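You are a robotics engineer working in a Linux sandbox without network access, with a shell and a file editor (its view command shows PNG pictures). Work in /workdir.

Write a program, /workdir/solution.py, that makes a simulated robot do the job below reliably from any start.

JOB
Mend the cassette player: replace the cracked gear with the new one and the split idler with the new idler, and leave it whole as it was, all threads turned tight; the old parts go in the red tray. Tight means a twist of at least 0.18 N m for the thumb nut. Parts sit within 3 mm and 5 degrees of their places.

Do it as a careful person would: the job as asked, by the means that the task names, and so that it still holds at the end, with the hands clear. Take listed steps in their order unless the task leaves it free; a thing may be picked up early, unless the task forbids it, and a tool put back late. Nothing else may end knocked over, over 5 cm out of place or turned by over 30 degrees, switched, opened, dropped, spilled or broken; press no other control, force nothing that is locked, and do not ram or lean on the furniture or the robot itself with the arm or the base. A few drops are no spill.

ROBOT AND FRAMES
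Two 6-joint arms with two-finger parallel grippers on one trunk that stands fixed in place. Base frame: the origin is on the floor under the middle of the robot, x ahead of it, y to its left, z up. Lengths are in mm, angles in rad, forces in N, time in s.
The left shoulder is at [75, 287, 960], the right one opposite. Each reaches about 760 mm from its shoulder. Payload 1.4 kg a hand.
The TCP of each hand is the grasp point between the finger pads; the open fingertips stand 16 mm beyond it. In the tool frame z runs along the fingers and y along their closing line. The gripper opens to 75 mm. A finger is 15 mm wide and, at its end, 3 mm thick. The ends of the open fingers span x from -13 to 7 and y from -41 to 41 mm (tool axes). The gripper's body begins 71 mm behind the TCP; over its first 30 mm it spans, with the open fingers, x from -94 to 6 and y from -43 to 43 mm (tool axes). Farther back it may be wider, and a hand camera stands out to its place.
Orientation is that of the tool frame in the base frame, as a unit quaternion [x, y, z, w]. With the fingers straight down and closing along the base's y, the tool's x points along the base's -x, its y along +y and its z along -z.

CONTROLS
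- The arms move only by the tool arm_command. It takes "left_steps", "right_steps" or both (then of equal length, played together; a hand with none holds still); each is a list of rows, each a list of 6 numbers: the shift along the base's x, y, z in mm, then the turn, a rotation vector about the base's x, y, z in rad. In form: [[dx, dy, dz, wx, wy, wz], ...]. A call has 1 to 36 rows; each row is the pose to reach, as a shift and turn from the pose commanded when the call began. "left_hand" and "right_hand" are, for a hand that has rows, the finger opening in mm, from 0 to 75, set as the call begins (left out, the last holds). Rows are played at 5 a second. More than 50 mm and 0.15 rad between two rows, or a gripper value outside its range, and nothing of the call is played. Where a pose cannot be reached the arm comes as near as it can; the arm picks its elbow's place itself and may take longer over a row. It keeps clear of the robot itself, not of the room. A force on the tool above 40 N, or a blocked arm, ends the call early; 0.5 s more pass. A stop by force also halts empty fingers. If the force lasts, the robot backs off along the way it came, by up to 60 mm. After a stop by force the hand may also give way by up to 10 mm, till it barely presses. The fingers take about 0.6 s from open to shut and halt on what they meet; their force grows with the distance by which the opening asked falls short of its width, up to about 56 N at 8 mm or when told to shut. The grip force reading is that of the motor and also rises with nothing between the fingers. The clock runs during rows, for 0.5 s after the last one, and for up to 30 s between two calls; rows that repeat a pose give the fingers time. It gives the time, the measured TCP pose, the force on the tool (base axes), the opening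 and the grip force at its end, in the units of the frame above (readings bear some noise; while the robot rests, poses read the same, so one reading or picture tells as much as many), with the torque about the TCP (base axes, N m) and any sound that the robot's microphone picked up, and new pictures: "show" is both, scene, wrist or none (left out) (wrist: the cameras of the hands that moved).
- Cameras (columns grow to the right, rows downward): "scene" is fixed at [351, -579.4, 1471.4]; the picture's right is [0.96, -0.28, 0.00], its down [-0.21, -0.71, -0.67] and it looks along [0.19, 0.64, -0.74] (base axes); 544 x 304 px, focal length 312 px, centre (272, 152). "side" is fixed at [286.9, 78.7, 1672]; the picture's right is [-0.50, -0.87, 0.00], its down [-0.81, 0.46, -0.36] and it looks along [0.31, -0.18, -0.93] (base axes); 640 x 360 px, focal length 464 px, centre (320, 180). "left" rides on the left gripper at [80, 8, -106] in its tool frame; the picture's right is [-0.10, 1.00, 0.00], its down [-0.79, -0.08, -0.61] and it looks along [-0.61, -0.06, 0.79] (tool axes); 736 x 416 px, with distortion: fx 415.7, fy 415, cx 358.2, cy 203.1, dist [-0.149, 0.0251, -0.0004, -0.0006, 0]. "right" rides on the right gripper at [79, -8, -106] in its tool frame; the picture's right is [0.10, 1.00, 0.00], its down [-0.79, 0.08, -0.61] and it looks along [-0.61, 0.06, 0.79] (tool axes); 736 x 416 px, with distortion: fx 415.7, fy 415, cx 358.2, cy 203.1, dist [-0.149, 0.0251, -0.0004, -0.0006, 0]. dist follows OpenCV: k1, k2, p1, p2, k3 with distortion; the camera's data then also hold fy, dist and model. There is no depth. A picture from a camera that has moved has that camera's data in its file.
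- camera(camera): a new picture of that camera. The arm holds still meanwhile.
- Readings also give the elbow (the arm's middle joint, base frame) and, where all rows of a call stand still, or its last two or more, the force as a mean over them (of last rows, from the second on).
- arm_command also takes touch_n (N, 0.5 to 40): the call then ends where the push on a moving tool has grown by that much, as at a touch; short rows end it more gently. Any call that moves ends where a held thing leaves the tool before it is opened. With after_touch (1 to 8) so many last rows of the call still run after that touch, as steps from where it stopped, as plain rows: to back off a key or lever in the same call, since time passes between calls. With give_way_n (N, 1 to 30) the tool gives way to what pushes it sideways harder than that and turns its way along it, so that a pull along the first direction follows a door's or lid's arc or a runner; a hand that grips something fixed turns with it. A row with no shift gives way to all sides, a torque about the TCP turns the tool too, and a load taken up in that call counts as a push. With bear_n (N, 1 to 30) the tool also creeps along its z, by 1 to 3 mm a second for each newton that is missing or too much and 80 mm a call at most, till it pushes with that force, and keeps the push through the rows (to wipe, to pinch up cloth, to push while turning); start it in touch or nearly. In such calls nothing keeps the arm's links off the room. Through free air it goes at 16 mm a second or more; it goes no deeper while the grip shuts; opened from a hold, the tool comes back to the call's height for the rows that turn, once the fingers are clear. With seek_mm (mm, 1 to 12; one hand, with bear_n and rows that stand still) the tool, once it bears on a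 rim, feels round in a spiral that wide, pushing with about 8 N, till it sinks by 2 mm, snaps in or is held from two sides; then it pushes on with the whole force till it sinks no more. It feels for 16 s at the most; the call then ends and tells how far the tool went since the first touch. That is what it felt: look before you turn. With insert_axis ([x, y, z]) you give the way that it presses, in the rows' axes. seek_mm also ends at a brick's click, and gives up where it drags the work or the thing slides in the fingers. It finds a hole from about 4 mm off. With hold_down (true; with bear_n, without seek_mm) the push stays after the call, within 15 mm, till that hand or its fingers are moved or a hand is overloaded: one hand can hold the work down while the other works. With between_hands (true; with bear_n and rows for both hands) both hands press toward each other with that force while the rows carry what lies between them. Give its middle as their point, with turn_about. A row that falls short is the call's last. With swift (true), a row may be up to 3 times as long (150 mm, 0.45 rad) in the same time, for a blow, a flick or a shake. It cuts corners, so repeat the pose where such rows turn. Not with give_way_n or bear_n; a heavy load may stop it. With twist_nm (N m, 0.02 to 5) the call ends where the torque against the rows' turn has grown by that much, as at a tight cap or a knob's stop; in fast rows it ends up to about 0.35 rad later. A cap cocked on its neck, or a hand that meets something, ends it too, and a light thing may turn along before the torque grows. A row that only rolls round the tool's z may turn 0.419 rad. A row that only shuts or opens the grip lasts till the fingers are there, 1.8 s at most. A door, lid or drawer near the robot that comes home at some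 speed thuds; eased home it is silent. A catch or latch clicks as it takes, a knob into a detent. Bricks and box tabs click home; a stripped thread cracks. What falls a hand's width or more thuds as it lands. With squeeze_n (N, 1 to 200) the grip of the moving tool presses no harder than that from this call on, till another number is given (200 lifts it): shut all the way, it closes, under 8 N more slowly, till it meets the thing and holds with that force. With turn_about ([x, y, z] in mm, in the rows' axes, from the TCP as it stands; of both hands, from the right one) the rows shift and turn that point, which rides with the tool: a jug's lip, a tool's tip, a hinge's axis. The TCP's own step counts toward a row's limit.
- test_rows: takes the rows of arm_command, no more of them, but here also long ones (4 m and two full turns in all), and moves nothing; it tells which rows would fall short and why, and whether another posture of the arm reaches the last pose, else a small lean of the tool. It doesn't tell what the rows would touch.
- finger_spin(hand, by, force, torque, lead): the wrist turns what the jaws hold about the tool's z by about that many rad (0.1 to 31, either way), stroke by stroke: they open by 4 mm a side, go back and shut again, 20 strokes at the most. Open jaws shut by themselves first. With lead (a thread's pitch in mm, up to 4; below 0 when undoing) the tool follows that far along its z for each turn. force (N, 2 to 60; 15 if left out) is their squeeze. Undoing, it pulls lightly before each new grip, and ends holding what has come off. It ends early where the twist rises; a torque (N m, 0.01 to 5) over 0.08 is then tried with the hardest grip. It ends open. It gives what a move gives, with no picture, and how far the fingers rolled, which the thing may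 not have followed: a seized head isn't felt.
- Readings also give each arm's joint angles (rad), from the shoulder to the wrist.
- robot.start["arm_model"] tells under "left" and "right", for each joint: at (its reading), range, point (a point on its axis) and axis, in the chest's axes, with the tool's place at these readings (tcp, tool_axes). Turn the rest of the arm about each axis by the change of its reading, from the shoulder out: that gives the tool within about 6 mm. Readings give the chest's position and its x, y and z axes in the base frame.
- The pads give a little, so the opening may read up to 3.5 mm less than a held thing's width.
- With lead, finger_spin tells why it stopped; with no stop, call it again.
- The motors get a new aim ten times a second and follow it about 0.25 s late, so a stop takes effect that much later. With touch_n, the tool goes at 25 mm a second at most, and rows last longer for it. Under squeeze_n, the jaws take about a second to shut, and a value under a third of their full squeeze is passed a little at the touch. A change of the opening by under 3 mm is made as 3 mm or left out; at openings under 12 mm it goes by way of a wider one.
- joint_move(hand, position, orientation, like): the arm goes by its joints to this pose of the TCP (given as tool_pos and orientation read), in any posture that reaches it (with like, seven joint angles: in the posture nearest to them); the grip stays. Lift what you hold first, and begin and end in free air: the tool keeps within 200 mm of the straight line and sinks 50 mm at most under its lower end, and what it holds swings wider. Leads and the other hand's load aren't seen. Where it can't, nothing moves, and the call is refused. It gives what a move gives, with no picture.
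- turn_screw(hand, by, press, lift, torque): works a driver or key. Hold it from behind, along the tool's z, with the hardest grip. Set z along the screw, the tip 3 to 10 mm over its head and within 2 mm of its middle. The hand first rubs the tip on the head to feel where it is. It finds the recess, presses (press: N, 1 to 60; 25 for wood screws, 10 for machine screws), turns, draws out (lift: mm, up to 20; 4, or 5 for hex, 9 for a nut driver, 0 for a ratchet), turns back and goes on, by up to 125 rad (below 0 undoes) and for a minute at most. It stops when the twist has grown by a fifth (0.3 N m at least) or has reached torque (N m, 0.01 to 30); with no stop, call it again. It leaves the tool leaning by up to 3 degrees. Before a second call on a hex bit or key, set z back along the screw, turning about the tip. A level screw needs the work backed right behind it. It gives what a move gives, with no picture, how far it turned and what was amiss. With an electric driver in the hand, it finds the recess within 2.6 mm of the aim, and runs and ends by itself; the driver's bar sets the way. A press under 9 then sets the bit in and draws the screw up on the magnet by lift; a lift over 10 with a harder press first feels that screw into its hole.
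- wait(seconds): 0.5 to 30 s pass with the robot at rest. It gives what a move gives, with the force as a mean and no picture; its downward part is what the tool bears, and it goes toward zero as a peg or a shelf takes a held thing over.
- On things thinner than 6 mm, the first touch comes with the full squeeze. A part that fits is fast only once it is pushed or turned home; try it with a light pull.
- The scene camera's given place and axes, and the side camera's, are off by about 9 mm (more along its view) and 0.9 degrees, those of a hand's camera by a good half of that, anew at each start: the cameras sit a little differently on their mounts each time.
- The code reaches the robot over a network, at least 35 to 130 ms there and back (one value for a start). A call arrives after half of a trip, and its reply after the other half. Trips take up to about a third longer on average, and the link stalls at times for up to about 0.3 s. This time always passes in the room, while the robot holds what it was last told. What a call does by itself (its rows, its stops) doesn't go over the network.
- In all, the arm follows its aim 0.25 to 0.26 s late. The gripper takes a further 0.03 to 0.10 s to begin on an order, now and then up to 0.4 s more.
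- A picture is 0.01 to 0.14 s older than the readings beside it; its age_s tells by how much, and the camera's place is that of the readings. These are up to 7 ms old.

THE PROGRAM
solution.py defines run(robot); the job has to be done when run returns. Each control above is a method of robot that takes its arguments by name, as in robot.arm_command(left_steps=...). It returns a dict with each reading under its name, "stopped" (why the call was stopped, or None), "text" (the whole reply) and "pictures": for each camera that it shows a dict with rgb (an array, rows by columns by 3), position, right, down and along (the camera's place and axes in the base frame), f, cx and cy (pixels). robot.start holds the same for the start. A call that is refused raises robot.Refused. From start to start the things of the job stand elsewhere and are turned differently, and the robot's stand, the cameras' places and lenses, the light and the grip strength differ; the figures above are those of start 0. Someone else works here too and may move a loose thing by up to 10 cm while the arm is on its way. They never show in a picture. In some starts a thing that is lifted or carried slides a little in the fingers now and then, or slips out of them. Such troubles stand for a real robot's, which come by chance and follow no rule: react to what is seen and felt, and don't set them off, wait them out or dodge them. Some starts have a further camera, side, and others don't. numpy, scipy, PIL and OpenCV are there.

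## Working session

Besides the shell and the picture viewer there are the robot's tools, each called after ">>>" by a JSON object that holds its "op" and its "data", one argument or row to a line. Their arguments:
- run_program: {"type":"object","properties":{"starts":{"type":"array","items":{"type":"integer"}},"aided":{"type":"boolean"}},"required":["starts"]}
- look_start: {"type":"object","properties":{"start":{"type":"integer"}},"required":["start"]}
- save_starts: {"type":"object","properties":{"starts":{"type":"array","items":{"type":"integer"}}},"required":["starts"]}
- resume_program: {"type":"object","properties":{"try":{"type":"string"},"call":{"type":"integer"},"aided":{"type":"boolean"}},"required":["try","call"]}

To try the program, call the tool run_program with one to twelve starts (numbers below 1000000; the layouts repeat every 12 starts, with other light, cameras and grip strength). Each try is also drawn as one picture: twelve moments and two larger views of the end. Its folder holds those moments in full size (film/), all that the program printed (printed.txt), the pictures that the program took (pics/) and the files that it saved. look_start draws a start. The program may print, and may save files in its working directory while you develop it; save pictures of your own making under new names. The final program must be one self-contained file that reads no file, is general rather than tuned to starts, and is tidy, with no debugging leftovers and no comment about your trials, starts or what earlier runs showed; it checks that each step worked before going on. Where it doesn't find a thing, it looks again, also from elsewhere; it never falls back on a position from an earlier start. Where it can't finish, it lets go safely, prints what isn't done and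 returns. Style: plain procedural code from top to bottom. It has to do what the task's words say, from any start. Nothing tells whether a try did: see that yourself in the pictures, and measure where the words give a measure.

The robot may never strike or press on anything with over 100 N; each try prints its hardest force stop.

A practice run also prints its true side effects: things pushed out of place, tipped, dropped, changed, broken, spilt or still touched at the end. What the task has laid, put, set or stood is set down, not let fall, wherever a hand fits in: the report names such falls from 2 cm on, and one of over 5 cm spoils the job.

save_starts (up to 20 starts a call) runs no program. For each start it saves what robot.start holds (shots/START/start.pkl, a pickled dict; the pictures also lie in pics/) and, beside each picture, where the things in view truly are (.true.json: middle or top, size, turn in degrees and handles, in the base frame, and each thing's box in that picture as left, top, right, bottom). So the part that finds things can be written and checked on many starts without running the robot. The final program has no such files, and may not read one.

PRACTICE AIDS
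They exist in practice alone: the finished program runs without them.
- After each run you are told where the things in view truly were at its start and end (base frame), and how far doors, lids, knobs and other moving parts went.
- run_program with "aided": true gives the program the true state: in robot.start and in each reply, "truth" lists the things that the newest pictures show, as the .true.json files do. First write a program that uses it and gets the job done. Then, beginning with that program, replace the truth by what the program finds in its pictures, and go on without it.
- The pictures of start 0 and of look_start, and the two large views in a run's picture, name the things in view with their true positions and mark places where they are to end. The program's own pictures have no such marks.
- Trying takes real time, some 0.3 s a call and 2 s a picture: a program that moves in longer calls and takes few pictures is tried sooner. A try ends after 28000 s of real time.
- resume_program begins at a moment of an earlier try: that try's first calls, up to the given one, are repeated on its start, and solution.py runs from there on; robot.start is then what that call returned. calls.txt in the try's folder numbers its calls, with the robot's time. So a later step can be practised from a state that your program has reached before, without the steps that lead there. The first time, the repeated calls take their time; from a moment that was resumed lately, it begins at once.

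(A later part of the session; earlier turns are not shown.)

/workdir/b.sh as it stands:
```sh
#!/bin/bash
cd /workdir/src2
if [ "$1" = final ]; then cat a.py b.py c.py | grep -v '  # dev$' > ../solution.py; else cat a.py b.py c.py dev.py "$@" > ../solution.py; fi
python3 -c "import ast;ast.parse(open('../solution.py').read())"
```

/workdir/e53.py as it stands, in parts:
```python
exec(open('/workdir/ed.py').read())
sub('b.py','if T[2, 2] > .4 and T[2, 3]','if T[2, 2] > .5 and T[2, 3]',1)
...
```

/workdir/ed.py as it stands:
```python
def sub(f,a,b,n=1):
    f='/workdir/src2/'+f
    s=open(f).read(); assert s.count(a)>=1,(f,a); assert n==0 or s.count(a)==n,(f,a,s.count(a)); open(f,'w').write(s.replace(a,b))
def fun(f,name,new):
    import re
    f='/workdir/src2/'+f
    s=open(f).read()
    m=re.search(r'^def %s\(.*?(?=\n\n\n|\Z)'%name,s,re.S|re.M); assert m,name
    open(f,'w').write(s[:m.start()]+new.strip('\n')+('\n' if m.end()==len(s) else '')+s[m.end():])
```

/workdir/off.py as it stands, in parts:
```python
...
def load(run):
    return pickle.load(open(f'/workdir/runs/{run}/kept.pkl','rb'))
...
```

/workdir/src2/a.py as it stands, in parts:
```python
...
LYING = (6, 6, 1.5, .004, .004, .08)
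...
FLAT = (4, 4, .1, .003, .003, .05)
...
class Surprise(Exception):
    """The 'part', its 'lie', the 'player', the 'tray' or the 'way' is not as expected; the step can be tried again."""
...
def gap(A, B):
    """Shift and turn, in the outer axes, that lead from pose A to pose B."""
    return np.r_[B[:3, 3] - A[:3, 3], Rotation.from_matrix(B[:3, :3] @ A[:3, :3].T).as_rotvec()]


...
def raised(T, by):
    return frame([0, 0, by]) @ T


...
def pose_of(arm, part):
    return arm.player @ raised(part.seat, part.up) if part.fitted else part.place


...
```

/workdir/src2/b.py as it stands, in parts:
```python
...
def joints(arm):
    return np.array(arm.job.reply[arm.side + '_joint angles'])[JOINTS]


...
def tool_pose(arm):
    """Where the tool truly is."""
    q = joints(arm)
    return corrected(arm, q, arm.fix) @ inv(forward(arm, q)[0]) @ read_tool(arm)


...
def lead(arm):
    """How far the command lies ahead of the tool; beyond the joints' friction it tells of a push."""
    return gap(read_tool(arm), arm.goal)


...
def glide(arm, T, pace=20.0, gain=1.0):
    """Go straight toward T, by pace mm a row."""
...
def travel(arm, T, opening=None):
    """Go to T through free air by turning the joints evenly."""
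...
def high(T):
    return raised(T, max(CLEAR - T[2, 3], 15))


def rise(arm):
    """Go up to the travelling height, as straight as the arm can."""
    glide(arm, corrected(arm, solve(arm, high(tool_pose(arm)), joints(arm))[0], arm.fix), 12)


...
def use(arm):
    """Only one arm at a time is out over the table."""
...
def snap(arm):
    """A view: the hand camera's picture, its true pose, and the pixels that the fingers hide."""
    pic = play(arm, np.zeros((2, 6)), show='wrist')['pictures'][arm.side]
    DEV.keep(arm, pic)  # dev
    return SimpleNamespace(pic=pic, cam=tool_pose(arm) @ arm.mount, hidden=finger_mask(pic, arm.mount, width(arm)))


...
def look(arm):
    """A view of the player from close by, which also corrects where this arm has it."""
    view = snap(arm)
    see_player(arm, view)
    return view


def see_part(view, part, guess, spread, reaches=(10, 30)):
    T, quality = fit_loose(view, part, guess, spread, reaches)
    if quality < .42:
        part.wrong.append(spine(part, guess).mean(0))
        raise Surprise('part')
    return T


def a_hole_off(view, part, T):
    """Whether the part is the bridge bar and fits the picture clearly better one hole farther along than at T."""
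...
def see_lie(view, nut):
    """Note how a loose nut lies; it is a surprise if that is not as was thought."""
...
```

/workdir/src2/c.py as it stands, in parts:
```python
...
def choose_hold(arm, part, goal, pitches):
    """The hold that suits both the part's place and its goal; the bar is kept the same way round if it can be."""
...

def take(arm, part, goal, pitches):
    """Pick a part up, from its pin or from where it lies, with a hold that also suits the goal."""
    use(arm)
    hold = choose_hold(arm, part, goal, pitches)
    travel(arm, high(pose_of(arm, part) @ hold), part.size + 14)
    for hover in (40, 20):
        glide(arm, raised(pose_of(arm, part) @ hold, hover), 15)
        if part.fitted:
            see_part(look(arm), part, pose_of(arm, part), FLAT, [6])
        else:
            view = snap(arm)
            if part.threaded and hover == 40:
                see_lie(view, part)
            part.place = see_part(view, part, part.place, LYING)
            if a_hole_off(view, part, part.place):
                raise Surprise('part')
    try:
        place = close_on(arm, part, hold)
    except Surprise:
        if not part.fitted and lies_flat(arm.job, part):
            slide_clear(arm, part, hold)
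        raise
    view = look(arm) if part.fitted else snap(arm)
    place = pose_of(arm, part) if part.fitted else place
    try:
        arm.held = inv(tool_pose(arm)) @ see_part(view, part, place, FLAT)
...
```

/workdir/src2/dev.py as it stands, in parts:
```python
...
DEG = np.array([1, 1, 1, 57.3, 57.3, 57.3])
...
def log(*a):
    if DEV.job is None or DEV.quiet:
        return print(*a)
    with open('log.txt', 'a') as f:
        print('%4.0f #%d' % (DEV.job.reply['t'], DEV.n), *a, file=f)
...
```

View /workdir/v.png

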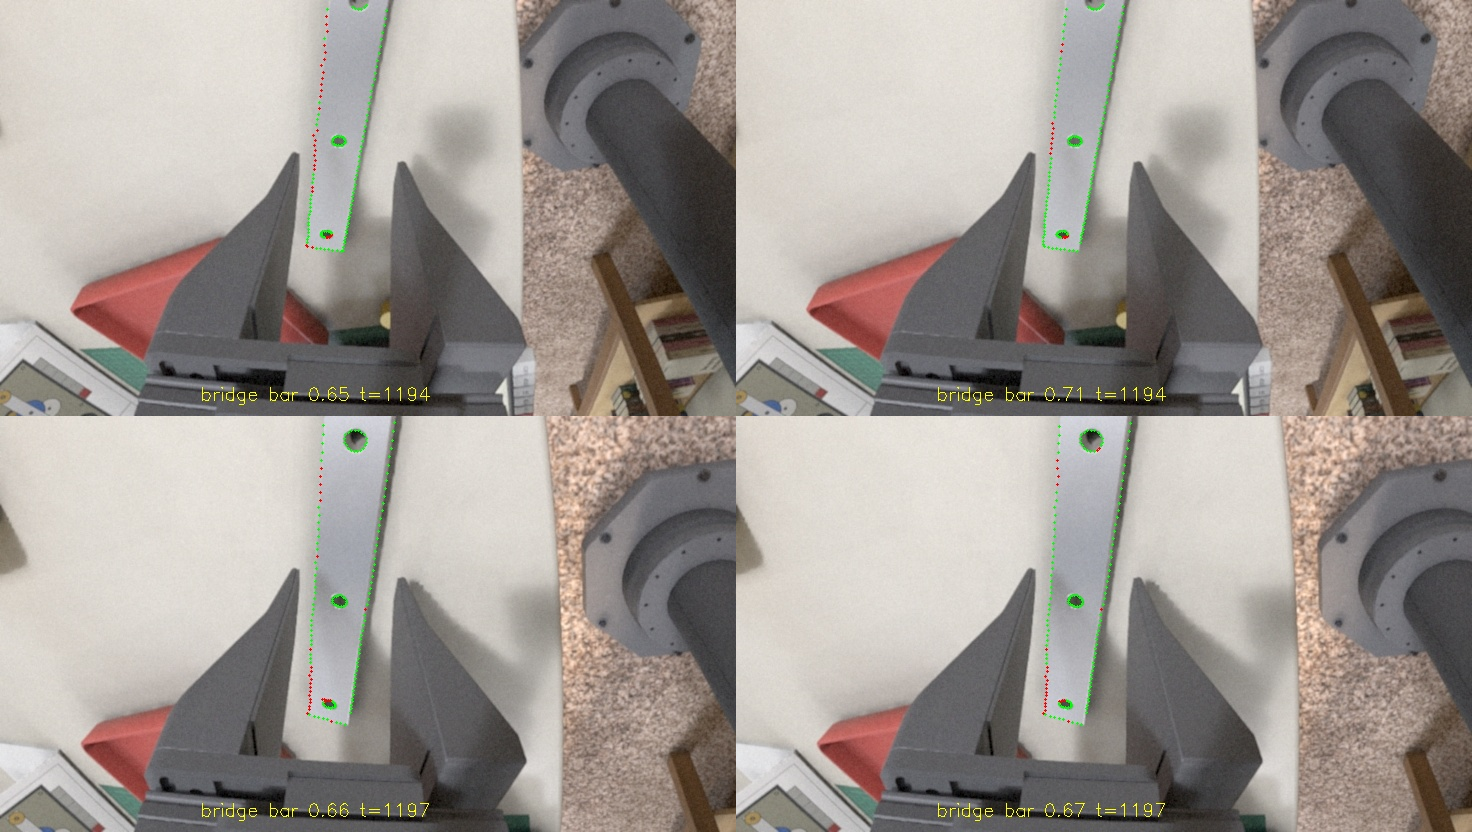

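```bash
cd /workdir; python3 - <<'EOF'
exec(open('/workdir/ed.py').read())
sub('c.py','''def take(arm, part, goal, pitches):
    """Pick a part up, from its pin or from where it lies, with a hold that also suits the goal."""
    use(arm)
    hold = choose_hold(arm, part, goal, pitches)
    travel(arm, high(pose_of(arm, part) @ hold), part.size + 14)
    for hover in (40, 20):
        glide(arm, raised(pose_of(arm, part) @ hold, hover), 15)
        if part.fitted:
            see_part(look(arm), part, pose_of(arm, part), FLAT, [6])
        else:
            view = snap(arm)
            if part.threaded and hover == 40:
                see_lie(view, part)
            part.place = see_part(view, part, part.place, LYING)
            if a_hole_off(view, part, part.place):
                raise Surprise('part')
    try:
''','''def hover_over(arm, part, hold, height):
    """Look at a part from that far above the pose that grips it."""
    glide(arm, raised(pose_of(arm, part) @ hold, height), 15)
    if part.fitted:
        see_part(look(arm), part, pose_of(arm, part), FLAT, [6])
        return
    view = snap(arm)
    if part.threaded and height > 30:
        see_lie(view, part)
    part.place = see_part(view, part, part.place, LYING)
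    if a_hole_off(view, part, part.place):
        raise Surprise('part')


def take(arm, part, goal, pitches):
    """Pick a part up, from its pin or from where it lies, with a hold that also suits the goal."""
    use(arm)
    for again in (False, True):
        planned, hold = pose_of(arm, part), choose_hold(arm, part, goal, pitches)
        travel(arm, high(planned @ hold), part.size + 14)
        hover_over(arm, part, hold, 40)
        if again or np.linalg.norm(gap(planned, pose_of(arm, part))[3:]) < .17:
            break
        log('   replan', gap(planned, pose_of(arm, part)) * DEG)  # dev
        rise(arm)
    hover_over(arm, part, hold, 20)
    try:
''')
EOF
cat > src2/x_joint.py <<'EOF'

_play = play
def play(arm, rows, opening=None, **options):
    try:
        return _play(arm, rows, opening, **options)
    finally:
        log('      q', ' '.join('%.2f' % v for v in joints(arm)), 'rows', len(rows), np.array(rows[-1]) * DEG, 'lead', lead(arm) * DEG, 'z %.0f' % tool_pose(arm)[2, 3])
EOF
./b.sh x_joint.py; grep "=== step 15" runs/055_start249/log.txt; echo /workdir/runs/055_start249/ck15.pkl > resume.txt; grep -E "shift|drag|down " runs/055_start249/log.txt | grep -v tip | cut -c1-200
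```

```text
1867 #524 === step 15 put_back None call 1145
  76 #45 shift right 3.141592653589793 0.4 2.406417518932887 [-60.  -40.    0.    0.    0.   17.2]
 103 #48   drag [-42.  -32.5  -2.7  -0.6  -2.2  17.3] lead [14.5  7.4 43.2  2.6 -4.8 -0.5] up 4.7 q2 0.97 [([495.0, -101.0, 779.0], -106.0, 2)]
 106 #49   drag [-23.3 -14.1  -0.1  -0.7  -1.    6.6] lead [ 9.4  6.6 45.8  3.4 -3.6 -0.8] up 2.3 q2 1.20 [([470.0, -118.0, 777.0], -95.0, 1)]
 110 #50   drag [ 9.7  6.  -3.5 -0.2 -3.   0.6] lead [16.8 11.9 47.   4.3 -5.1 -0.4] up 5.5 q2 1.38 [([435.0, -139.0, 780.0], -89.0, 3)]
 114 #51   drag [ -2.    0.2 -10.   -0.6  -2.3  -0.1] lead [15.7 12.6 40.5  4.  -4.3 -0.5] up 12.2 q2 1.31 [([446.0, -135.0, 787.0], -88.0, 2)]
 116 #51   down 2.9 [ 3.8  2.6  9.9  0.7 -0.9 -0.2] [([442.0, -136.0, 778.0], -88.0, 2)]
1867 #524 shift right 3.141592653589793 0.30000000000000004 1.802818193454669 [ 51.1  35.3   0.    0.    0.  -14.2]
1886 #527   drag [ 68.2  41.9  -2.3  -0.6  -3.  -14.1] lead [14.1  5.  34.6  1.4 -3.8 -0.4] up 4.1 q2 1.48 [([425.0, -142.0, 780.0], -88.0, 3)]
1889 #528   drag [51.4 29.3 -3.7 -1.3 -4.3 -7.9] lead [23.6  9.9 32.   2.6 -6.2  0.1] up 5.9 q2 1.24 [([445.0, -131.0, 781.0], -95.0, 4)]
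1892 #529   drag [34.  19.9 -4.  -1.5 -4.4 -4.1] lead [27.  12.6 31.2  3.2 -7.2  0.4] up 6.3 q2 1.02 [([465.0, -122.0, 781.0], -98.0, 5)]
1896 #530   drag [17.1 10.8 -4.3 -1.6 -4.  -1.4] lead [28.5 14.1 30.5  3.7 -7.6  0.7] up 6.8 q2 0.76 [([482.0, -115.0, 781.0], -101.0, 4)]
1901 #531   drag [-13.7  -1.5  -4.3  -0.7  -1.5  -1.9] lead [ 9.7  3.8  4.8  1.  -2.5  0. ] up 6.9 q2 0.38 [([504.0, -106.0, 779.0], -101.0, 2)]
1904 #532   drag [-22.   -6.8 -15.7  -2.1   2.7  -1.6] lead [-6.5 -0.9 -5.9 -0.9  2.1 -1.2] up 19.5 q2 0.74 [([500.0, -106.0, 776.0], -101.0, 0)]
1909 #533   drag [21.7  8.2 -2.4 -0.8 -1.6  1.3] lead [ 9.8  5.4 16.6  1.  -2.7 -0.3] up 5.3 q2 1.01 [([480.0, -110.0, 778.0], -104.0, 2)]
1912 #534   drag [ 3.2 -1.4 -6.9 -0.8 -2.3  0.8] lead [11.7  4.2 12.1  1.1 -3.3  0.5] up 9.7 q2 0.69 [([496.0, -102.0, 782.0], -103.0, 2)]
1914 #534   down 6.0 [ 3.2  1.6  4.4  0.2 -1.  -0. ] [([494.0, -102.0, 779.0], -103.0, 3)]
```

>>> {"op": "resume_program", "data": {
  "try": "055_start249",
  "call": 1145,
  "aided": true
}}

```text
start 249: the program ran to its end; ended at 1907 s after 33 calls; force stops 0; side effects: none; picture: runs/058_start249/film.png
truly, at the start (base frame, mm): cassette player middle [514.0, -93.0, 776.0], turned -106.0 degrees; gear middle [510.0, 165.0, 748.0], turned -90.0 degrees; idler middle [529.0, 235.0, 748.0], turned 130.0 degrees; reel wheel middle [513.0, -129.0, 782.0], turned -106.0 degrees; bridge bar middle [513.0, -129.0, 797.0], turned -106.0 degrees; thumb nut middle [530.0, -66.0, 808.0], turned -106.0 degrees; thumb nut middle [495.0, -191.0, 808.0], turned -106.0 degrees; cracked gear middle [498.0, -100.0, 777.0], turned -106.0 degrees; split idler middle [527.0, -154.0, 777.0], turned -106.0 degrees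; deck scrap top [604.0, -331.0, 744.0], turned -79.0 degrees; red tray middle [604.0, -331.0, 752.0], turned -79.0 degrees; blue tray middle [575.0, 185.0, 746.0], turned -90.0 degrees
truly, at the end (base frame, mm): cassette player middle [495.0, -107.0, 776.0], turned -102.0 degrees; gear middle [480.0, -115.0, 777.0], turned -160.0 degrees; idler middle [512.0, -167.0, 777.0], turned 58.0 degrees; reel wheel middle [497.0, -143.0, 782.0], turned -102.0 degrees; bridge bar middle [496.0, -143.0, 797.0], turned -102.0 degrees; thumb nut middle [510.0, -79.0, 808.0], turned -65.0 degrees; thumb nut middle [483.0, -206.0, 808.0], turned -87.0 degrees; cracked gear middle [575.0, -325.0, 748.0], turned 177.0 degrees; split idler middle [622.0, -298.0, 748.0], turned 31.0 degrees; deck scrap top [606.0, -327.0, 744.0], turned -79.0 degrees; red tray middle [606.0, -327.0, 752.0], turned -79.0 degrees; blue tray middle [576.0, 184.0, 746.0], turned -90.0 degrees; orange t-shirt middle [691.0, 433.0, 781.0], its own corners (two of the hem, then the upper outer ends) [[690.0, 422.0, 783.0], [698.0, 426.0, 745.0], [710.0, 492.0, 745.0], [748.0, 390.0, 745.0]], the middle of its top edge [752.0, 438.0, 746.0], 17% lying open
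```

```bash
cd /workdir; tail -32 runs/058_start249/log.txt | cut -c1-200; python3 -c "
import pickle
s=pickle.load(open('shots/0/start.pkl','rb')); print(s['arm_model']['right']['range'])"; grep -h -E "drag" runs/05[135]*/log.txt | awk '{for(i=1;i<=NF;i++) if($i=="q2") print $(i+1)}' | sort -n | head -20 | tr '\n' ' '
```

```text
1881 #526       q 0.36 0.74 1.50 0.88 1.30 -1.25 rows 1 [0. 0. 5. 0. 0. 0.] lead [ 1.6  0.3 20.1 -0.1 -0.4 -0.3] z 805
1882 #526       q 0.36 0.74 1.50 0.90 1.30 -1.26 rows 1 [0. 0. 5. 0. 0. 0.] lead [ 3.7  2.7 24.2  0.2 -1.1 -0.4] z 805
1883 #526       q 0.36 0.74 1.49 0.92 1.30 -1.26 rows 1 [0. 0. 5. 0. 0. 0.] lead [ 7.   2.6 28.7  0.5 -1.9 -0.5] z 806
1883 #526       q 0.36 0.74 1.49 0.94 1.30 -1.26 rows 1 [0. 0. 5. 0. 0. 0.] lead [ 9.4  4.1 32.5  0.8 -2.5 -0.5] z 807
1884 #526       q 0.36 0.74 1.48 0.96 1.30 -1.25 rows 1 [0. 0. 5. 0. 0. 0.] lead [13.1  5.6 36.1  1.2 -3.6 -0.4] z 808
1885 #526       q 0.36 0.74 1.47 0.99 1.30 -1.25 rows 1 [0. 0. 5. 0. 0. 0.] lead [17.1  6.6 38.1  1.6 -4.8 -0.3] z 810
1886 #526       q 0.36 0.74 1.47 0.99 1.30 -1.25 rows 2 [0. 0. 0. 0. 0. 0.] lead [17.   6.7 38.2  1.6 -4.8 -0.3] z 810
1886 #527    look 0.72 [ 0.7  2.  -1.1  1.1 -0.9 -0.2]
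1886 #527   drag [ 72.5  42.2  -4.1  -0.4  -3.8 -14. ] lead [17.   6.7 38.2  1.6 -4.8 -0.3] up 6.1 q2 1.47 [([421.0, -143.0, 781.0], -88.0, 4)]
1888 #527       q 0.37 0.86 1.25 1.08 1.31 -1.16 rows 8 [29.4 14.3 -0.1 -0.3 -0.2 -5.1] lead [20.1  8.6 38.   2.2 -5.6 -0.6] z 810
1889 #527       q 0.37 0.86 1.25 1.08 1.31 -1.16 rows 2 [0. 0. 0. 0. 0. 0.] lead [19.6  8.6 37.7  2.1 -5.5 -0.6] z 810
1889 #528    look 0.71 [ 0.3  1.5 -1.   1.4 -0.3  0.1]
1889 #528   drag [49.  28.5 -3.9 -1.1 -3.9 -9.3] lead [19.6  8.6 37.7  2.1 -5.5 -0.6] up 6.3 q2 1.25 [([447.0, -131.0, 781.0], -93.0, 4)]
1891 #528       q 0.37 0.99 1.00 1.19 1.32 -1.06 rows 8 [27.  13.1 -0.1 -0.3 -0.2 -4.6] lead [23.1 11.  37.1  2.6 -6.4  0.1] z 811
1892 #528       q 0.37 0.99 1.00 1.19 1.32 -1.06 rows 2 [0. 0. 0. 0. 0. 0.] lead [23.  11.  36.9  2.6 -6.4  0.1] z 811
1892 #529    look 0.71 [ 0.5  1.1 -0.7  1.1 -0.6 -0.1]
1892 #529   drag [28.9 16.7 -4.2 -1.5 -4.1 -4. ] lead [23.  11.  36.9  2.6 -6.4  0.1] up 6.8 q2 1.00 [([470.0, -120.0, 781.0], -99.0, 4)]
1895 #529       q 0.38 1.17 0.66 1.35 1.34 -0.99 rows 8 [23.6 11.6  0.  -0.2 -0.1 -2.9] lead [24.  11.7 36.3  3.1 -6.8  0.5] z 811
1896 #529       q 0.38 1.17 0.66 1.32 1.34 -0.99 rows 2 [0. 0. 0. 0. 0. 0.] lead [17.9  9.3 37.1  2.6 -5.5  0.6] z 811
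1896 #530    look 0.69 [ 0.5  0.6 -0.5  0.6 -0.7 -0.3]
1896 #530   drag [ 1.1  2.2 -3.7 -1.9 -2.3 -0.3] lead [17.9  9.3 37.1  2.6 -5.5  0.6] up 6.8 q2 0.66 [([497.0, -107.0, 780.0], -102.0, 3)]
1898 #530       q 0.38 1.18 0.67 1.33 1.34 -0.99 rows 7 [-17.9  -9.3 -36.1  -2.6   5.5  -0.6] lead [ 4.3  1.6  5.4  0.8 -0.8 -0.1] z 806
1898 #530   down 2.0 [ 4.3  1.6  5.4  0.8 -0.8 -0.1] [([495.0, -107.0, 776.0], -102.0, 0)]
1898 #530       q 0.38 1.17 0.69 1.31 1.34 -0.99 rows 1 [0. 0. 0. 0. 0. 0.] lead [ 3.6  1.5  5.   0.5 -0.5 -0.1] z 807
1900 #530       q 0.38 1.14 0.52 1.50 1.34 -1.00 rows 5 [-5.5 -3.1 52.9  0.1  0.2  0.4] lead [0.4 0.  0.9 0.4 0.3 0.2] z 864
1901 #530       q 0.38 1.14 0.50 1.51 1.34 -1.00 rows 2 [0. 0. 0. 0. 0. 0.] lead [ 0.4  0.  -0.6  0.2  0.3  0. ] z 865
1901 #531    look 0.77 [ 4.2 -1.1 -0.9 -1.3 -2.4 -0. ]
1902 #531       q 0.38 1.11 0.55 1.48 1.34 -1.00 rows 1 [-0.4 -0.   1.6 -0.2 -0.3 -0. ] lead [-0.8 -2.  -1.4 -0.2  0.9 -0.1] z 868
1903 #531       q 0.38 1.11 0.52 1.52 1.34 -1.00 rows 2 [-1.  -0.2 13.6  0.3 -0.8 -0.2] lead [ 0.4 -0.   1.1 -0.  -0.1 -0.1] z 879
1906 #531       q -0.06 0.11 1.80 1.32 1.58 -0.06 rows 11 [-211.1 -201.6   82.6  -17.7    7.7  -78. ] lead [ 1.7 -2.7  3.4 -0.6 -0.7 -0.1] z 958
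1906 #531 VERDICT ok
1906 #531 END cpu 1 calls 1177 pics 7
[[-2.58309, 3.01942], [-1.53589, 2.05949], [0.0, 0.0], [0.03491, 3.05433], [-1.53589, 1.53589], [0.03491, 3.10669], [-2.05949, 2.05949]]
0.31 0.38 0.53 0.56 0.56 0.65 0.69 0.69 0.69 0.70 0.71 0.72 0.74 0.74 0.75 0.75 0.76 0.76 0.77 0.79 
```

```bash
cd /workdir; ls; wc -l src2/*.py; cat b.sh; cat sl.sh; cat sumr.sh
```

```text
b.sh
ba0.pkl
ba0.py
build.sh
dims.py
dr.sh
drop.txt
e1.py
e2.py
e3.py
e50.py
e51.py
e52.py
e53.py
ed.py
explore_head.py
final_048.py
fing.py
fing2.py
kin.py
kk.py
kk2.py
km.py
lay.py
lean.pkl
m103.py
mont.py
mos.py
off.py
pics
pm.pkl
pm.py
resume.txt
runs
shots
sl.sh
solution.py
spot.pkl
src
src2
src2_bak030
src2_bak036
src2_bak048
src_old1
start0
sumr.sh
t1.py
t2.py
t213.py
t3.py
t4.py
t5.py
t6.py
t7.py
t8.py
t_bar.py
t_bar2.py
t_find.py
t_flip.py
t_lean.py
t_lean2.py
t_lean3.py
t_map.py
t_spot.py
t_spot2.py
tmp1.py
tmp2.py
tmp3.py
tmp4.py
tmp5.py
tmp6.py
tperch.py
tprep.py
uptest.py
v
v.png
vis.py
zoom.py
   572 src2/a.py
   625 src2/b.py
   642 src2/c.py
   139 src2/dev.py
    48 src2/x_drop.py
    21 src2/x_edge.py
    15 src2/x_flip.py
     7 src2/x_joint.py
    22 src2/x_lost.py
    14 src2/x_prep.py
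    11 src2/x_seek.py
    10 src2/x_shift.py
    23 src2/x_slip.py
    38 src2/x_tight.py
    25 src2/x_torque.py
     5 src2/x_two.py
  2217 total
#!/bin/bash
cd /workdir/src2
if [ "$1" = final ]; then cat a.py b.py c.py | grep -v '  # dev$' > ../solution.py; else cat a.py b.py c.py dev.py "$@" > ../solution.py; fi
python3 -c "import ast;ast.parse(open('../solution.py').read())"
#!/bin/bash
for d in $(ls -d /workdir/runs/$1_start* | sort -t t -k3 -n); do echo "--- $(basename $d) $(head -c 90 $d/printed.txt | head -1)"; awk '/=== step/{st=$5} / SLIP /{s=s"\n   ["$1" "$2" s"st" SLIP "$4" "$5"]"} /SURPRISE/{s=s" "$4} /pick out/{s=s"."} /perched/{s=s" P"} /left the tool/{s=s" [LEFT s"st"]"} /REFUSED/{s=s" [REF]"} /BIG LEAD/{s=s" [LEAD]"} /SETTLE/{s=s" SETTLE"} /   slid/{s=s" SLID"} /tipping/{s=s" TIP"} /bad grip/{s=s" badgrip"} /TROUBLE/{s=s" TROUBLE"} /stopped in/{if($0!~/torque/)s=s" STOP"} /VERDICT/{$1="";$2="";s=s"\n  "$0} END{print s}' $d/log.txt | cut -c1-300; done
#!/bin/bash
for d in $(ls -d /workdir/runs/$1_start* | sort -t t -k3 -n); do echo "--- $(basename $d) $(head -c 70 $d/printed.txt | head -1)"; awk '/=== step/{st=$5} /CAUGHT/{c[st]++} /SURPRISE/{s=s" ["$1" "$2" s"st" "$4"]"} /left the tool/{s=s" [LEFT s"st"]"} /REFUSED/{s=s" [REF]"} /BIG LEAD/{s=s" [LEAD]"} /SETTLE/{s=s" [SETTLE s"st"]"} /   slid/{s=s" [SLID]"} / floor /{if($5>2.5||$5<-2.5)s=s" [floor s"st" "$5"]"} / stroke /{if($4>0)s=s" [stroke "$4"]"} END{for(k in c)s=s" caught s"k":"c[k]; print s}' $d/log.txt | cut -c1-400; done
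```

```bash
cd /workdir; cat src2/c.py | head -420
```

```text
# ---------------------------------------------------------------- taking, laying down and fitting parts

def holding(part, pitch, roll=0.0):
    """Pose of the tool that grips the part, in the part's frame."""
    tip = down([-part.along, 0, 5.4 * abs(np.sin(pitch))], 0, pitch)
    return frame([0, 0, part.grip], [roll, 0, 0]) @ tip @ frame([0, 0, -16])


def obstacles(arm, part):
    """Rows of x, y, top and radius of what the hand has to keep off."""
    job, player = arm.job, arm.player
    groups = [(put(player, [[*p.seat[:2, 3], p.pin]]), 6 if p.threaded else 2) for p in job.nuts + job.old + [job.reel]]
    groups += [(put(raised(player, 4), [MOTOR]), 14), (box_rim(player, BODY, 30), 2)]
    groups += [(box_rim(t.pose, t.box - 3 * np.sign(t.box), t.height), 4) for t in job.trays.values()]
    groups += [(spine(p, pose_of(arm, p)), p.size / 2) for p in other_parts(job, part)]
    groups += [(at_height(job.clutter, TABLE + 80), 3)]
    return np.vstack([at_height(points, radius) for points, radius in groups])


def crowding(T, opening, around):
    """Above zero where the hand at pose T, taken as a set of balls, comes within 10 mm of an obstacle."""
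    finger = [[4, 1.5, 15, 2], [-4, 1.5, 15, 2], [-12, 2, 5, 2], [4, 2.5, 5, 3], [-20, 2, -4, 3], [3, 4, -4, 4],
              [-30, 3, -15, 4], [0, 6, -20, 6], [-16, 5, -20, 6], [-46, 6, -28, 6], [-2, 12, -40, 10]]
    finger += [[-64, 9, -42, 8]] + [[x, y, -60, 11] for x in range(-84, 0, 20) for y in (6, 22)]
    finger = np.add(finger, [0, opening / 2, 0, 0])
    balls = np.vstack([finger, finger * [1, -1, 1, 1], [[85, 0, -100, 25], [-70, 0, -96, 25]]])
    points = put(T, balls[:, :3])[:, None]
    beside = np.linalg.norm(points[..., :2] - around[:, :2], axis=2) - around[:, 3]
    room = np.maximum(beside, points[..., 2] - around[:, 2] + 2) - balls[:, 3:]
    return max(0, 10 - room.min()) ** 2 / 8


def strain(arm, T):
    """How awkward it is for the arm to be at T and over it, and for the fingers to close on a slant."""
    cost = 100 * T[2, 1] ** 2
    for pose in (T, high(T)):
        q, miss = solve(arm, pose)
        cost += 3 * miss + 20 * max(0, .75 - q[2]) + 30 * max(0, abs(q[3]) - 1.4)
        cost += 60 * max(0, abs(q[5]) - 1.8) + .15 * q[5] ** 2
    return cost


def spins(arm, part, place, hold, around, flip=0, turns=np.arange(-1.8, 1.81, .15)):
    """Cost and angle for each way to turn the hold about the part at place, best first; two unless it is round."""
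    if not part.round:
        ways = [(0, 0), (flip, np.pi)]
    else:
        ways = [(0, bearing(arm, place) - heading(place @ hold) + np.pi + turn) for turn in turns]
    poses = [spun(place, angle) @ hold for _, angle in ways]
    return sorted((extra + strain(arm, T) + crowding(T, part.size + 12, around), angle)
                  for (extra, angle), T in zip(ways, poses))


def choose_hold(arm, part, goal, pitches):
    """The hold that suits both the part's place and its goal; the bar is kept the same way round if it can be."""
    around, place, options = obstacles(arm, part), pose_of(arm, part), []
    rolls = (-.5, -.25, 0, .25, .5) if part.along and abs(place[2, 1]) > .15 else [0]
    for pitch, roll in product(pitches, rolls):
        for cost, angle in spins(arm, part, place, holding(part, pitch, roll), around)[:1 if part.round else 2]:
            hold = frame(turn=[0, 0, angle]) @ holding(part, pitch, roll)
            cost += spins(arm, part, goal, hold, around, 4)[0][0]
            options.append((cost + 10 * abs(pitch) + 400 * roll ** 4, hold))
    DEV.hold(arm, part, *min(options, key=lambda option: option[0]))  # dev
    return min(options, key=lambda option: option[0])[1]


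def grip(arm, part, squeeze):
    fingers(arm, 0, squeeze_n=squeeze)
    if abs(width(arm) - part.size + 1) > 3:
        log('bad grip', part.name, where(arm))  # dev
        fingers(arm, np.clip(width(arm) + 6, part.size + 12, 75))
        raise Surprise('part')


def let_go(arm, part):
    relax(arm)
    arm.part = None
    fingers(arm, part.size + (17 if part.threaded else 12))


def lift_off(arm, part):
    climb = 12 + (part.pin - part.seat[2, 3] - part.up) * part.fitted
    part.place = tool_pose(arm) @ arm.held
    arm.part, part.fitted, part.up, part.wrong = part, False, 0.0, []
    glide(arm, raised(tool_pose(arm), climb), 4)
    rise(arm)


def slide_clear(arm, part, hold):
    """Press the shut fingers on a loose part that they can't get around, and slide it to where it has more room."""
    job = arm.job
    relax(arm)
    glide(arm, raised(part.place @ hold, 45), 10)
    part.place = see_part(snap(arm), part, part.place, LYING)
    tray = next((t for t in job.trays.values() if box_distance(t.pose, t.box, part.place[:2, 3])[0] < 0), None)
    move = max((30 * np.array([np.cos(way), np.sin(way)]) for way in np.arange(8) * np.pi / 4),
               key=lambda move: room_at(job, part, spine(part, part.place)[:, :2] + move, tray).min())
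    T = raised(part.place @ hold, part.solids[0]['z1'] - part.grip)
    fingers(arm, 0)
    settle(arm, raised(T, 12), 2)
    if touch_down(arm, T, 6):
        play(arm, straight([*move, 0, 0, 0, 0], 8))
    log('   slid', move)  # dev


def close_on(arm, part, hold):
    """Go down on a part and grip it, feeling for the table if it lies there; gives its pose."""
    place = pose_of(arm, part)
    settle(arm, raised(place @ hold, 14), 1.3)
    on_table = place[2, 3] < TABLE + 14 and place[2, 2] > .99
    if on_table:
        felt = touch_down(arm, raised(place @ hold, -part.grip), 10)
        floor = put(tool_pose(arm), FINGER[1:3] * [1, 0, 1])[:, 2].min() + FLEX
        log('   floor', felt, '%.1f %.1f' % (floor - place[2, 3], floor - TABLE), lead(arm)[:3])  # dev
        if not felt or floor > place[2, 3] + 7:
            raise Surprise('part')
        place = raised(place, floor - place[2, 3])
        relax(arm, -3)
    if not on_table or part.grip > 3:
        settle(arm, place @ hold, 1.3)
    grip(arm, part, 25)
    return place


def hover_over(arm, part, hold, height):
    """Look at a part from that far above the pose that grips it."""
    glide(arm, raised(pose_of(arm, part) @ hold, height), 15)
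    if part.fitted:
        see_part(look(arm), part, pose_of(arm, part), FLAT, [6])
        return
    view = snap(arm)
    if part.threaded and height > 30:
        see_lie(view, part)
    part.place = see_part(view, part, part.place, LYING)
    if a_hole_off(view, part, part.place):
        raise Surprise('part')


def take(arm, part, goal, pitches):
    """Pick a part up, from its pin or from where it lies, with a hold that also suits the goal."""
    use(arm)
    for again in (False, True):
        planned, hold = pose_of(arm, part), choose_hold(arm, part, goal, pitches)
        travel(arm, high(planned @ hold), part.size + 14)
        hover_over(arm, part, hold, 40)
        if again or np.linalg.norm(gap(planned, pose_of(arm, part))[3:]) < .17:
            break
        log('   replan', gap(planned, pose_of(arm, part)) * DEG)  # dev
        rise(arm)
    hover_over(arm, part, hold, 20)
    try:
        place = close_on(arm, part, hold)
    except Surprise:
        if not part.fitted and lies_flat(arm.job, part):
            slide_clear(arm, part, hold)
        raise
    view = look(arm) if part.fitted else snap(arm)
    place = pose_of(arm, part) if part.fitted else place
    try:
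        arm.held = inv(tool_pose(arm)) @ see_part(view, part, place, FLAT)
    except Surprise:
        arm.held = inv(tool_pose(arm)) @ see_part(view, part, place, IN_HAND)
    log('   held', arm.held[:3, 3], where(arm))  # dev
    lift_off(arm, part)


def carry_over(arm, place, **choice):
    """Bring the held part high over place; gives place turned the way the part will come down."""
    hold = inv(arm.held)
    place = spun(place, spins(arm, arm.part, place, hold, obstacles(arm, arm.part), 4, **choice)[0][1])
    travel(arm, high(place @ hold))
    return place


def lay(arm, place, in_tray=False):
    """Set the held part down, by feel."""
    job, part = arm.job, arm.part
    place = carry_over(arm, place)
    view = snap(arm)
    see_held(arm, view)
    if in_tray and not red_under(past_load(arm, view), part, place):
        raise Surprise('tray')
    T = place @ inv(arm.held)
    glide(arm, raised(T, 14), 15)
    settle(arm, raised(T, 10), 2.5)
    felt = touch_down(arm, T, 12)
    here = tool_pose(arm) @ arm.held
    log('lay', part.name, felt, gap(place, here)[:3], lead(arm)[:3], here[:3, 3])  # dev
    if not felt or here[2, 3] > place[2, 3] + 7:
        job.clutter = np.vstack([job.clutter, spine(part, place)[:, :2]])
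        raise Surprise('tray' if in_tray else 'way')
    part.place, part.astray = level(here, here[2, 3]), False
    let_go(arm, part)
    rise(arm)


def thread_on(arm, depth, **choice):
    """Bring the held part down over its pin until it has slid on by depth.

    Where it catches, it is wiggled in light touch toward where the pin is seen, and then ever wider about that place.
    """
    part = arm.part
    seat = inv(arm.player) @ carry_over(arm, arm.player @ part.seat, **choice)
    mouth = raised(seat, part.pin - seat[2, 3])
    holes = [[-65, 0, 0], [65, 0, 0]] if part.along else [[0, 0, 0]]

    def aim(above, aside=(0, 0)):
        return arm.player @ frame([*aside, above]) @ mouth @ inv(arm.held)

    def offset():  # dev
        return (put(inv(arm.player) @ tool_pose(arm) @ arm.held, holes) - put(mouth, holes)).ravel()  # dev
    for above, pace in ((22, 12), (8, 6)):
        glide(arm, aim(above), pace)
        see_held(arm, look(arm))
    settle(arm, aim(4), .6, 6, put(arm.held, holes))
    log('   hover', offset(), lead(arm)[:3], 'held', arm.held[:3, 3])  # dev
    aside = (0, 0)
    if DEV.miss: aside = DEV.miss; settle(arm, aim(4, aside), .6, 6, put(arm.held, holes))  # dev
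    for attempt in range(24):
        if not touch_down(arm, aim(0, aside), depth):
            log('   on', offset(), lead(arm)[:3])  # dev
            return
        see_held(arm, look(arm))
        log('   CAUGHT', attempt, offset(), aside, lead(arm)[:3])  # dev
        if tool_pose(arm)[2, 3] > aim(-depth)[2, 3]:
            aside = .55 * np.sqrt(max(0, attempt - 2)) * np.array([np.cos(2.4 * attempt), np.sin(2.4 * attempt)])
            wiggle(arm, aim(0, aside))
    raise Trouble(f'the {part.name} would not go on')


def wiggle(arm, T):
    """Ease the push and move sideways toward T in small circles, which shake off the friction."""
    move = gap(tool_pose(arm), T)
    move[2] = -2.5 - lead(arm)[2]
    angles = np.linspace(0, 4 * np.pi, 12)
    circles = np.c_[np.cos(angles), np.sin(angles), np.zeros((12, 4))] * np.linspace(3.5, 0, 12)[:, None]
    play(arm, move + circles)


def fit_on(arm):
    """Slide the held part home on its pin and look that it sits."""
    part = arm.part
    thread_on(arm, 6)
    touch_down(arm, raised(tool_pose(arm), -(inv(arm.player @ part.seat) @ tool_pose(arm) @ arm.held)[2, 3]), 6)
    log('   seated', (inv(arm.player @ part.seat) @ tool_pose(arm) @ arm.held)[:3, 3], lead(arm)[:3])  # dev
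    part.fitted = True
    let_go(arm, part)
    part.place = arm.player @ part.seat
    glide(arm, raised(tool_pose(arm), 28), 6)
    if not sits(arm, part):
        raise Surprise('part')
    rise(arm)


# ---------------------------------------------------------------- thumb nuts

def on_nut(arm, nut, turn):
    """Tool pose that grips a nut on its stud, turned so against the arm's direction."""
    T = arm.player @ raised(nut.seat, nut.up)
    return frame(T[:3, 3], [0, 0, bearing(arm, T) + turn]) @ holding(nut, 0)


def stroke(arm, nut):
    """Least and greatest turn of the hand on a nut; both to one side if the arm would be stretched in between."""
    least = next((turn for turn in (0, .6, .9, 1.2) if solve(arm, raised(on_nut(arm, nut, turn), 25))[1] < 1), 1.4)
    log('stroke', least)  # dev
    return (least, 2.05) if least else (-1.5, 1.5)


def swing(arm, nut, to, lift=0.0, **options):
    """Turn the hand about the nut's axis, to that angle against the arm's direction."""
    T, tool = pose_of(arm, nut), tool_pose(arm)
    by = to - ((heading(tool) - bearing(arm, T)) % (2 * np.pi) - np.pi)
    shares = np.linspace(0, 1, int(abs(by) / .125) + 2)
    return sweep(arm, [frame(T[:3, 3] + [0, 0, lift * s], [0, 0, by * s]) @ frame(-T[:3, 3]) @ tool for s in shares],
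                 **options)


def reach_nut(arm, nut, turn):
    use(arm)
    travel(arm, high(on_nut(arm, nut, turn)), nut.size + 17)
    glide(arm, raised(on_nut(arm, nut, turn), 30), 15)
    look(arm)
    settle(arm, raised(on_nut(arm, nut, turn), 13), 2)


def grip_nut(arm, nut, turn):
    """Grip a nut on its stud; with all force if it is nearly down, which is what this gives."""
    nut.place = pose_of(arm, nut)
    if not sits(arm, nut):
        raise Surprise('part')
    settle(arm, on_nut(arm, nut, turn), 1.3)
    low = nut.up < LOW
    grip(arm, nut, FULL if low else 28)
    return low


def unscrew(arm, nut):
    """Undo a nut with a light pull until it comes along, and lift it off."""
    least, most = stroke(arm, nut)
    reach_nut(arm, nut, most)
    for _ in np.arange(0, 75, most - least):
        swing(arm, nut, least)
        grip_nut(arm, nut, least)
        start = tool_pose(arm)
        arm.held = inv(start) @ pose_of(arm, nut)
        swing(arm, nut, most, 8)
        log('   undo rise %.1f' % (tool_pose(arm)[2, 3] - start[2, 3]), where(arm), DEV.nut(arm, nut))  # dev
        if nut.up > THREAD / 2 and tool_pose(arm)[2, 3] - start[2, 3] > 2.5:
            play(arm, straight([0, 0, 6, 0, 0, 0], 2))
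            if tool_pose(arm)[2, 3] - start[2, 3] > 6:
                lift_off(arm, nut)
                return
        let_go(arm, nut)
    raise Trouble(f'the {nut.name} would not come off')


def start_thread(arm):
    """Set the held nut on its stud and give it a first turn under a light push."""
    nut = arm.part
    least, most = stroke(arm, nut)
    thread_on(arm, 2.5, turns=[most])
    touch_down(arm, tool_pose(arm), 6)
    log('   nut on', (inv(arm.player @ nut.seat) @ tool_pose(arm) @ arm.held)[:3, 3], lead(arm)[:3])  # dev
    nut.fitted, nut.up = True, THREAD
    swing(arm, nut, least)
    let_go(arm, nut)
    rise(arm)


def do_up(arm, nut):
    """Run a nut down until it has twice withstood the tightening twist; False if it doesn't go down."""
    least, most = stroke(arm, nut)
    reach_nut(arm, nut, most)
    stops = 0
    for turned in np.arange(0, 84, most - least):
        low = grip_nut(arm, nut, most)
        reply = swing(arm, nut, least, -4 if nut.up > THREAD - 1 else -.5, twist_nm=TIGHT if low else .16)
        log('   do up', turned, 'up %.1f' % nut.up, bool(reply['stopped']), where(arm), DEV.nut(arm, nut))  # dev
        stops = stops + 1 if low and reply['stopped'] else 0
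        let_go(arm, nut)
        if stops == 2 or nut.up > THREAD + 2 - .1 * turned:
            break
        swing(arm, nut, most)
    rise(arm)
    return stops == 2


def tipping(centre, yaw, pitch):
    """Tool pose with the fingertips on the table, on both sides of a nut."""
    return down([centre[0] + 4 * np.cos(yaw), centre[1] + 4 * np.sin(yaw), TABLE + 15], yaw, pitch)


def tipping_place(job, nut):
    """The arm, the spot on the table and the direction that leave the hand most room to tip a nut over."""
    spots, options = table_grid(30), []
    for arm in holders(job, nut) or job.arms:
        around = obstacles(arm, nut)
        near = np.linalg.norm(spots - shoulder(arm), axis=1) < 470
        for spot in spots[near & (room_at(job, nut, spots) > 15)]:
            for yaw in np.arange(12) * np.pi / 6:
                poses = [tipping(spot, yaw, pitch) for pitch in TIPPING]
                cost = sum(crowding(T, 55, around) for T in poses) + .02 * np.linalg.norm(spot - nut.place[:2, 3])
                if cost < 60:
                    options.append((cost + sum(strain(arm, T) for T in poses), arm, spot, yaw))
    if not options:
        raise Trouble(f'there is no room to turn the {nut.name} over')
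    log('tipping', len(options), [(o[0], o[1].side, o[2], o[3]) for o in [min(options, key=lambda option: option[0])]])  # dev
    return min(options, key=lambda option: option[0])[1:]


def tilt_to(arm, T):
    sweep(arm, [blend(tool_pose(arm), T, share) for share in np.linspace(0, 1, 15)])


def turn_over(job, nut):
    """Right a loose nut by quarter turns: from neck up onto its edge, and from its edge onto its neck."""
    arm, spot, yaw = tipping_place(job, nut)
    place = frame([*spot, TABLE], [0, 0, yaw])
    fetch(arm, nut, place)
    lay(arm, place)
    back, forth = TIPPING
    travel(arm, high(tipping(spot, yaw, back)), 42)
    for hover in (45, 25):
        glide(arm, raised(tipping(nut.place[:2, 3], yaw, back), hover), 15)
        nut.place = see_part(snap(arm), nut, nut.place, LYING)
    centre = nut.place[:2, 3]
    for height in (5, 12.6) if nut.lie == 'neck up' else [12.6]:
        T = tipping(centre, yaw, back)
        settle(arm, raised(T, 12), 1.3)
        touch_down(arm, T, 10)
        relax(arm, -3)
        grip(arm, nut, 25)
        log('   tip grip', gap(T, tool_pose(arm)) * DEG, DEV.see(arm, nut))  # dev
        held = put(inv(tool_pose(arm)), [*centre, tool_pose(arm)[2, 3] - 15 + height])
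        glide(arm, raised(T, 25), 8)
        T = tipping(centre, yaw, forth)
        tilt_to(arm, raised(T, 25))
        settle(arm, raised(T, 12), 2.5)
        touch_down(arm, T, 10)
        log('   tip down', gap(T, tool_pose(arm)) * DEG, DEV.see(arm, nut))  # dev
        let_go(arm, nut)
        log('   tip open', gap(T, tool_pose(arm)) * DEG, DEV.see(arm, nut))  # dev
        centre = put(tool_pose(arm), held)[:2]
        glide(arm, raised(tool_pose(arm), 12), 6)
        tilt_to(arm, raised(tipping(centre, yaw, back), 12))
    rise(arm)
    shape_nut(nut, 'upright').place = frame([*centre, TABLE])


# ---------------------------------------------------------------- the steps of the job

def shift_player(job, target):
    """Take the closed player by its bridge bar and move it to target, just off the table."""
    def hold(yaw, pitch):
        return down([-33, 0, 50], yaw, pitch) @ frame([0, 0, -16])

    def cost(arm, yaw, pitch):
```

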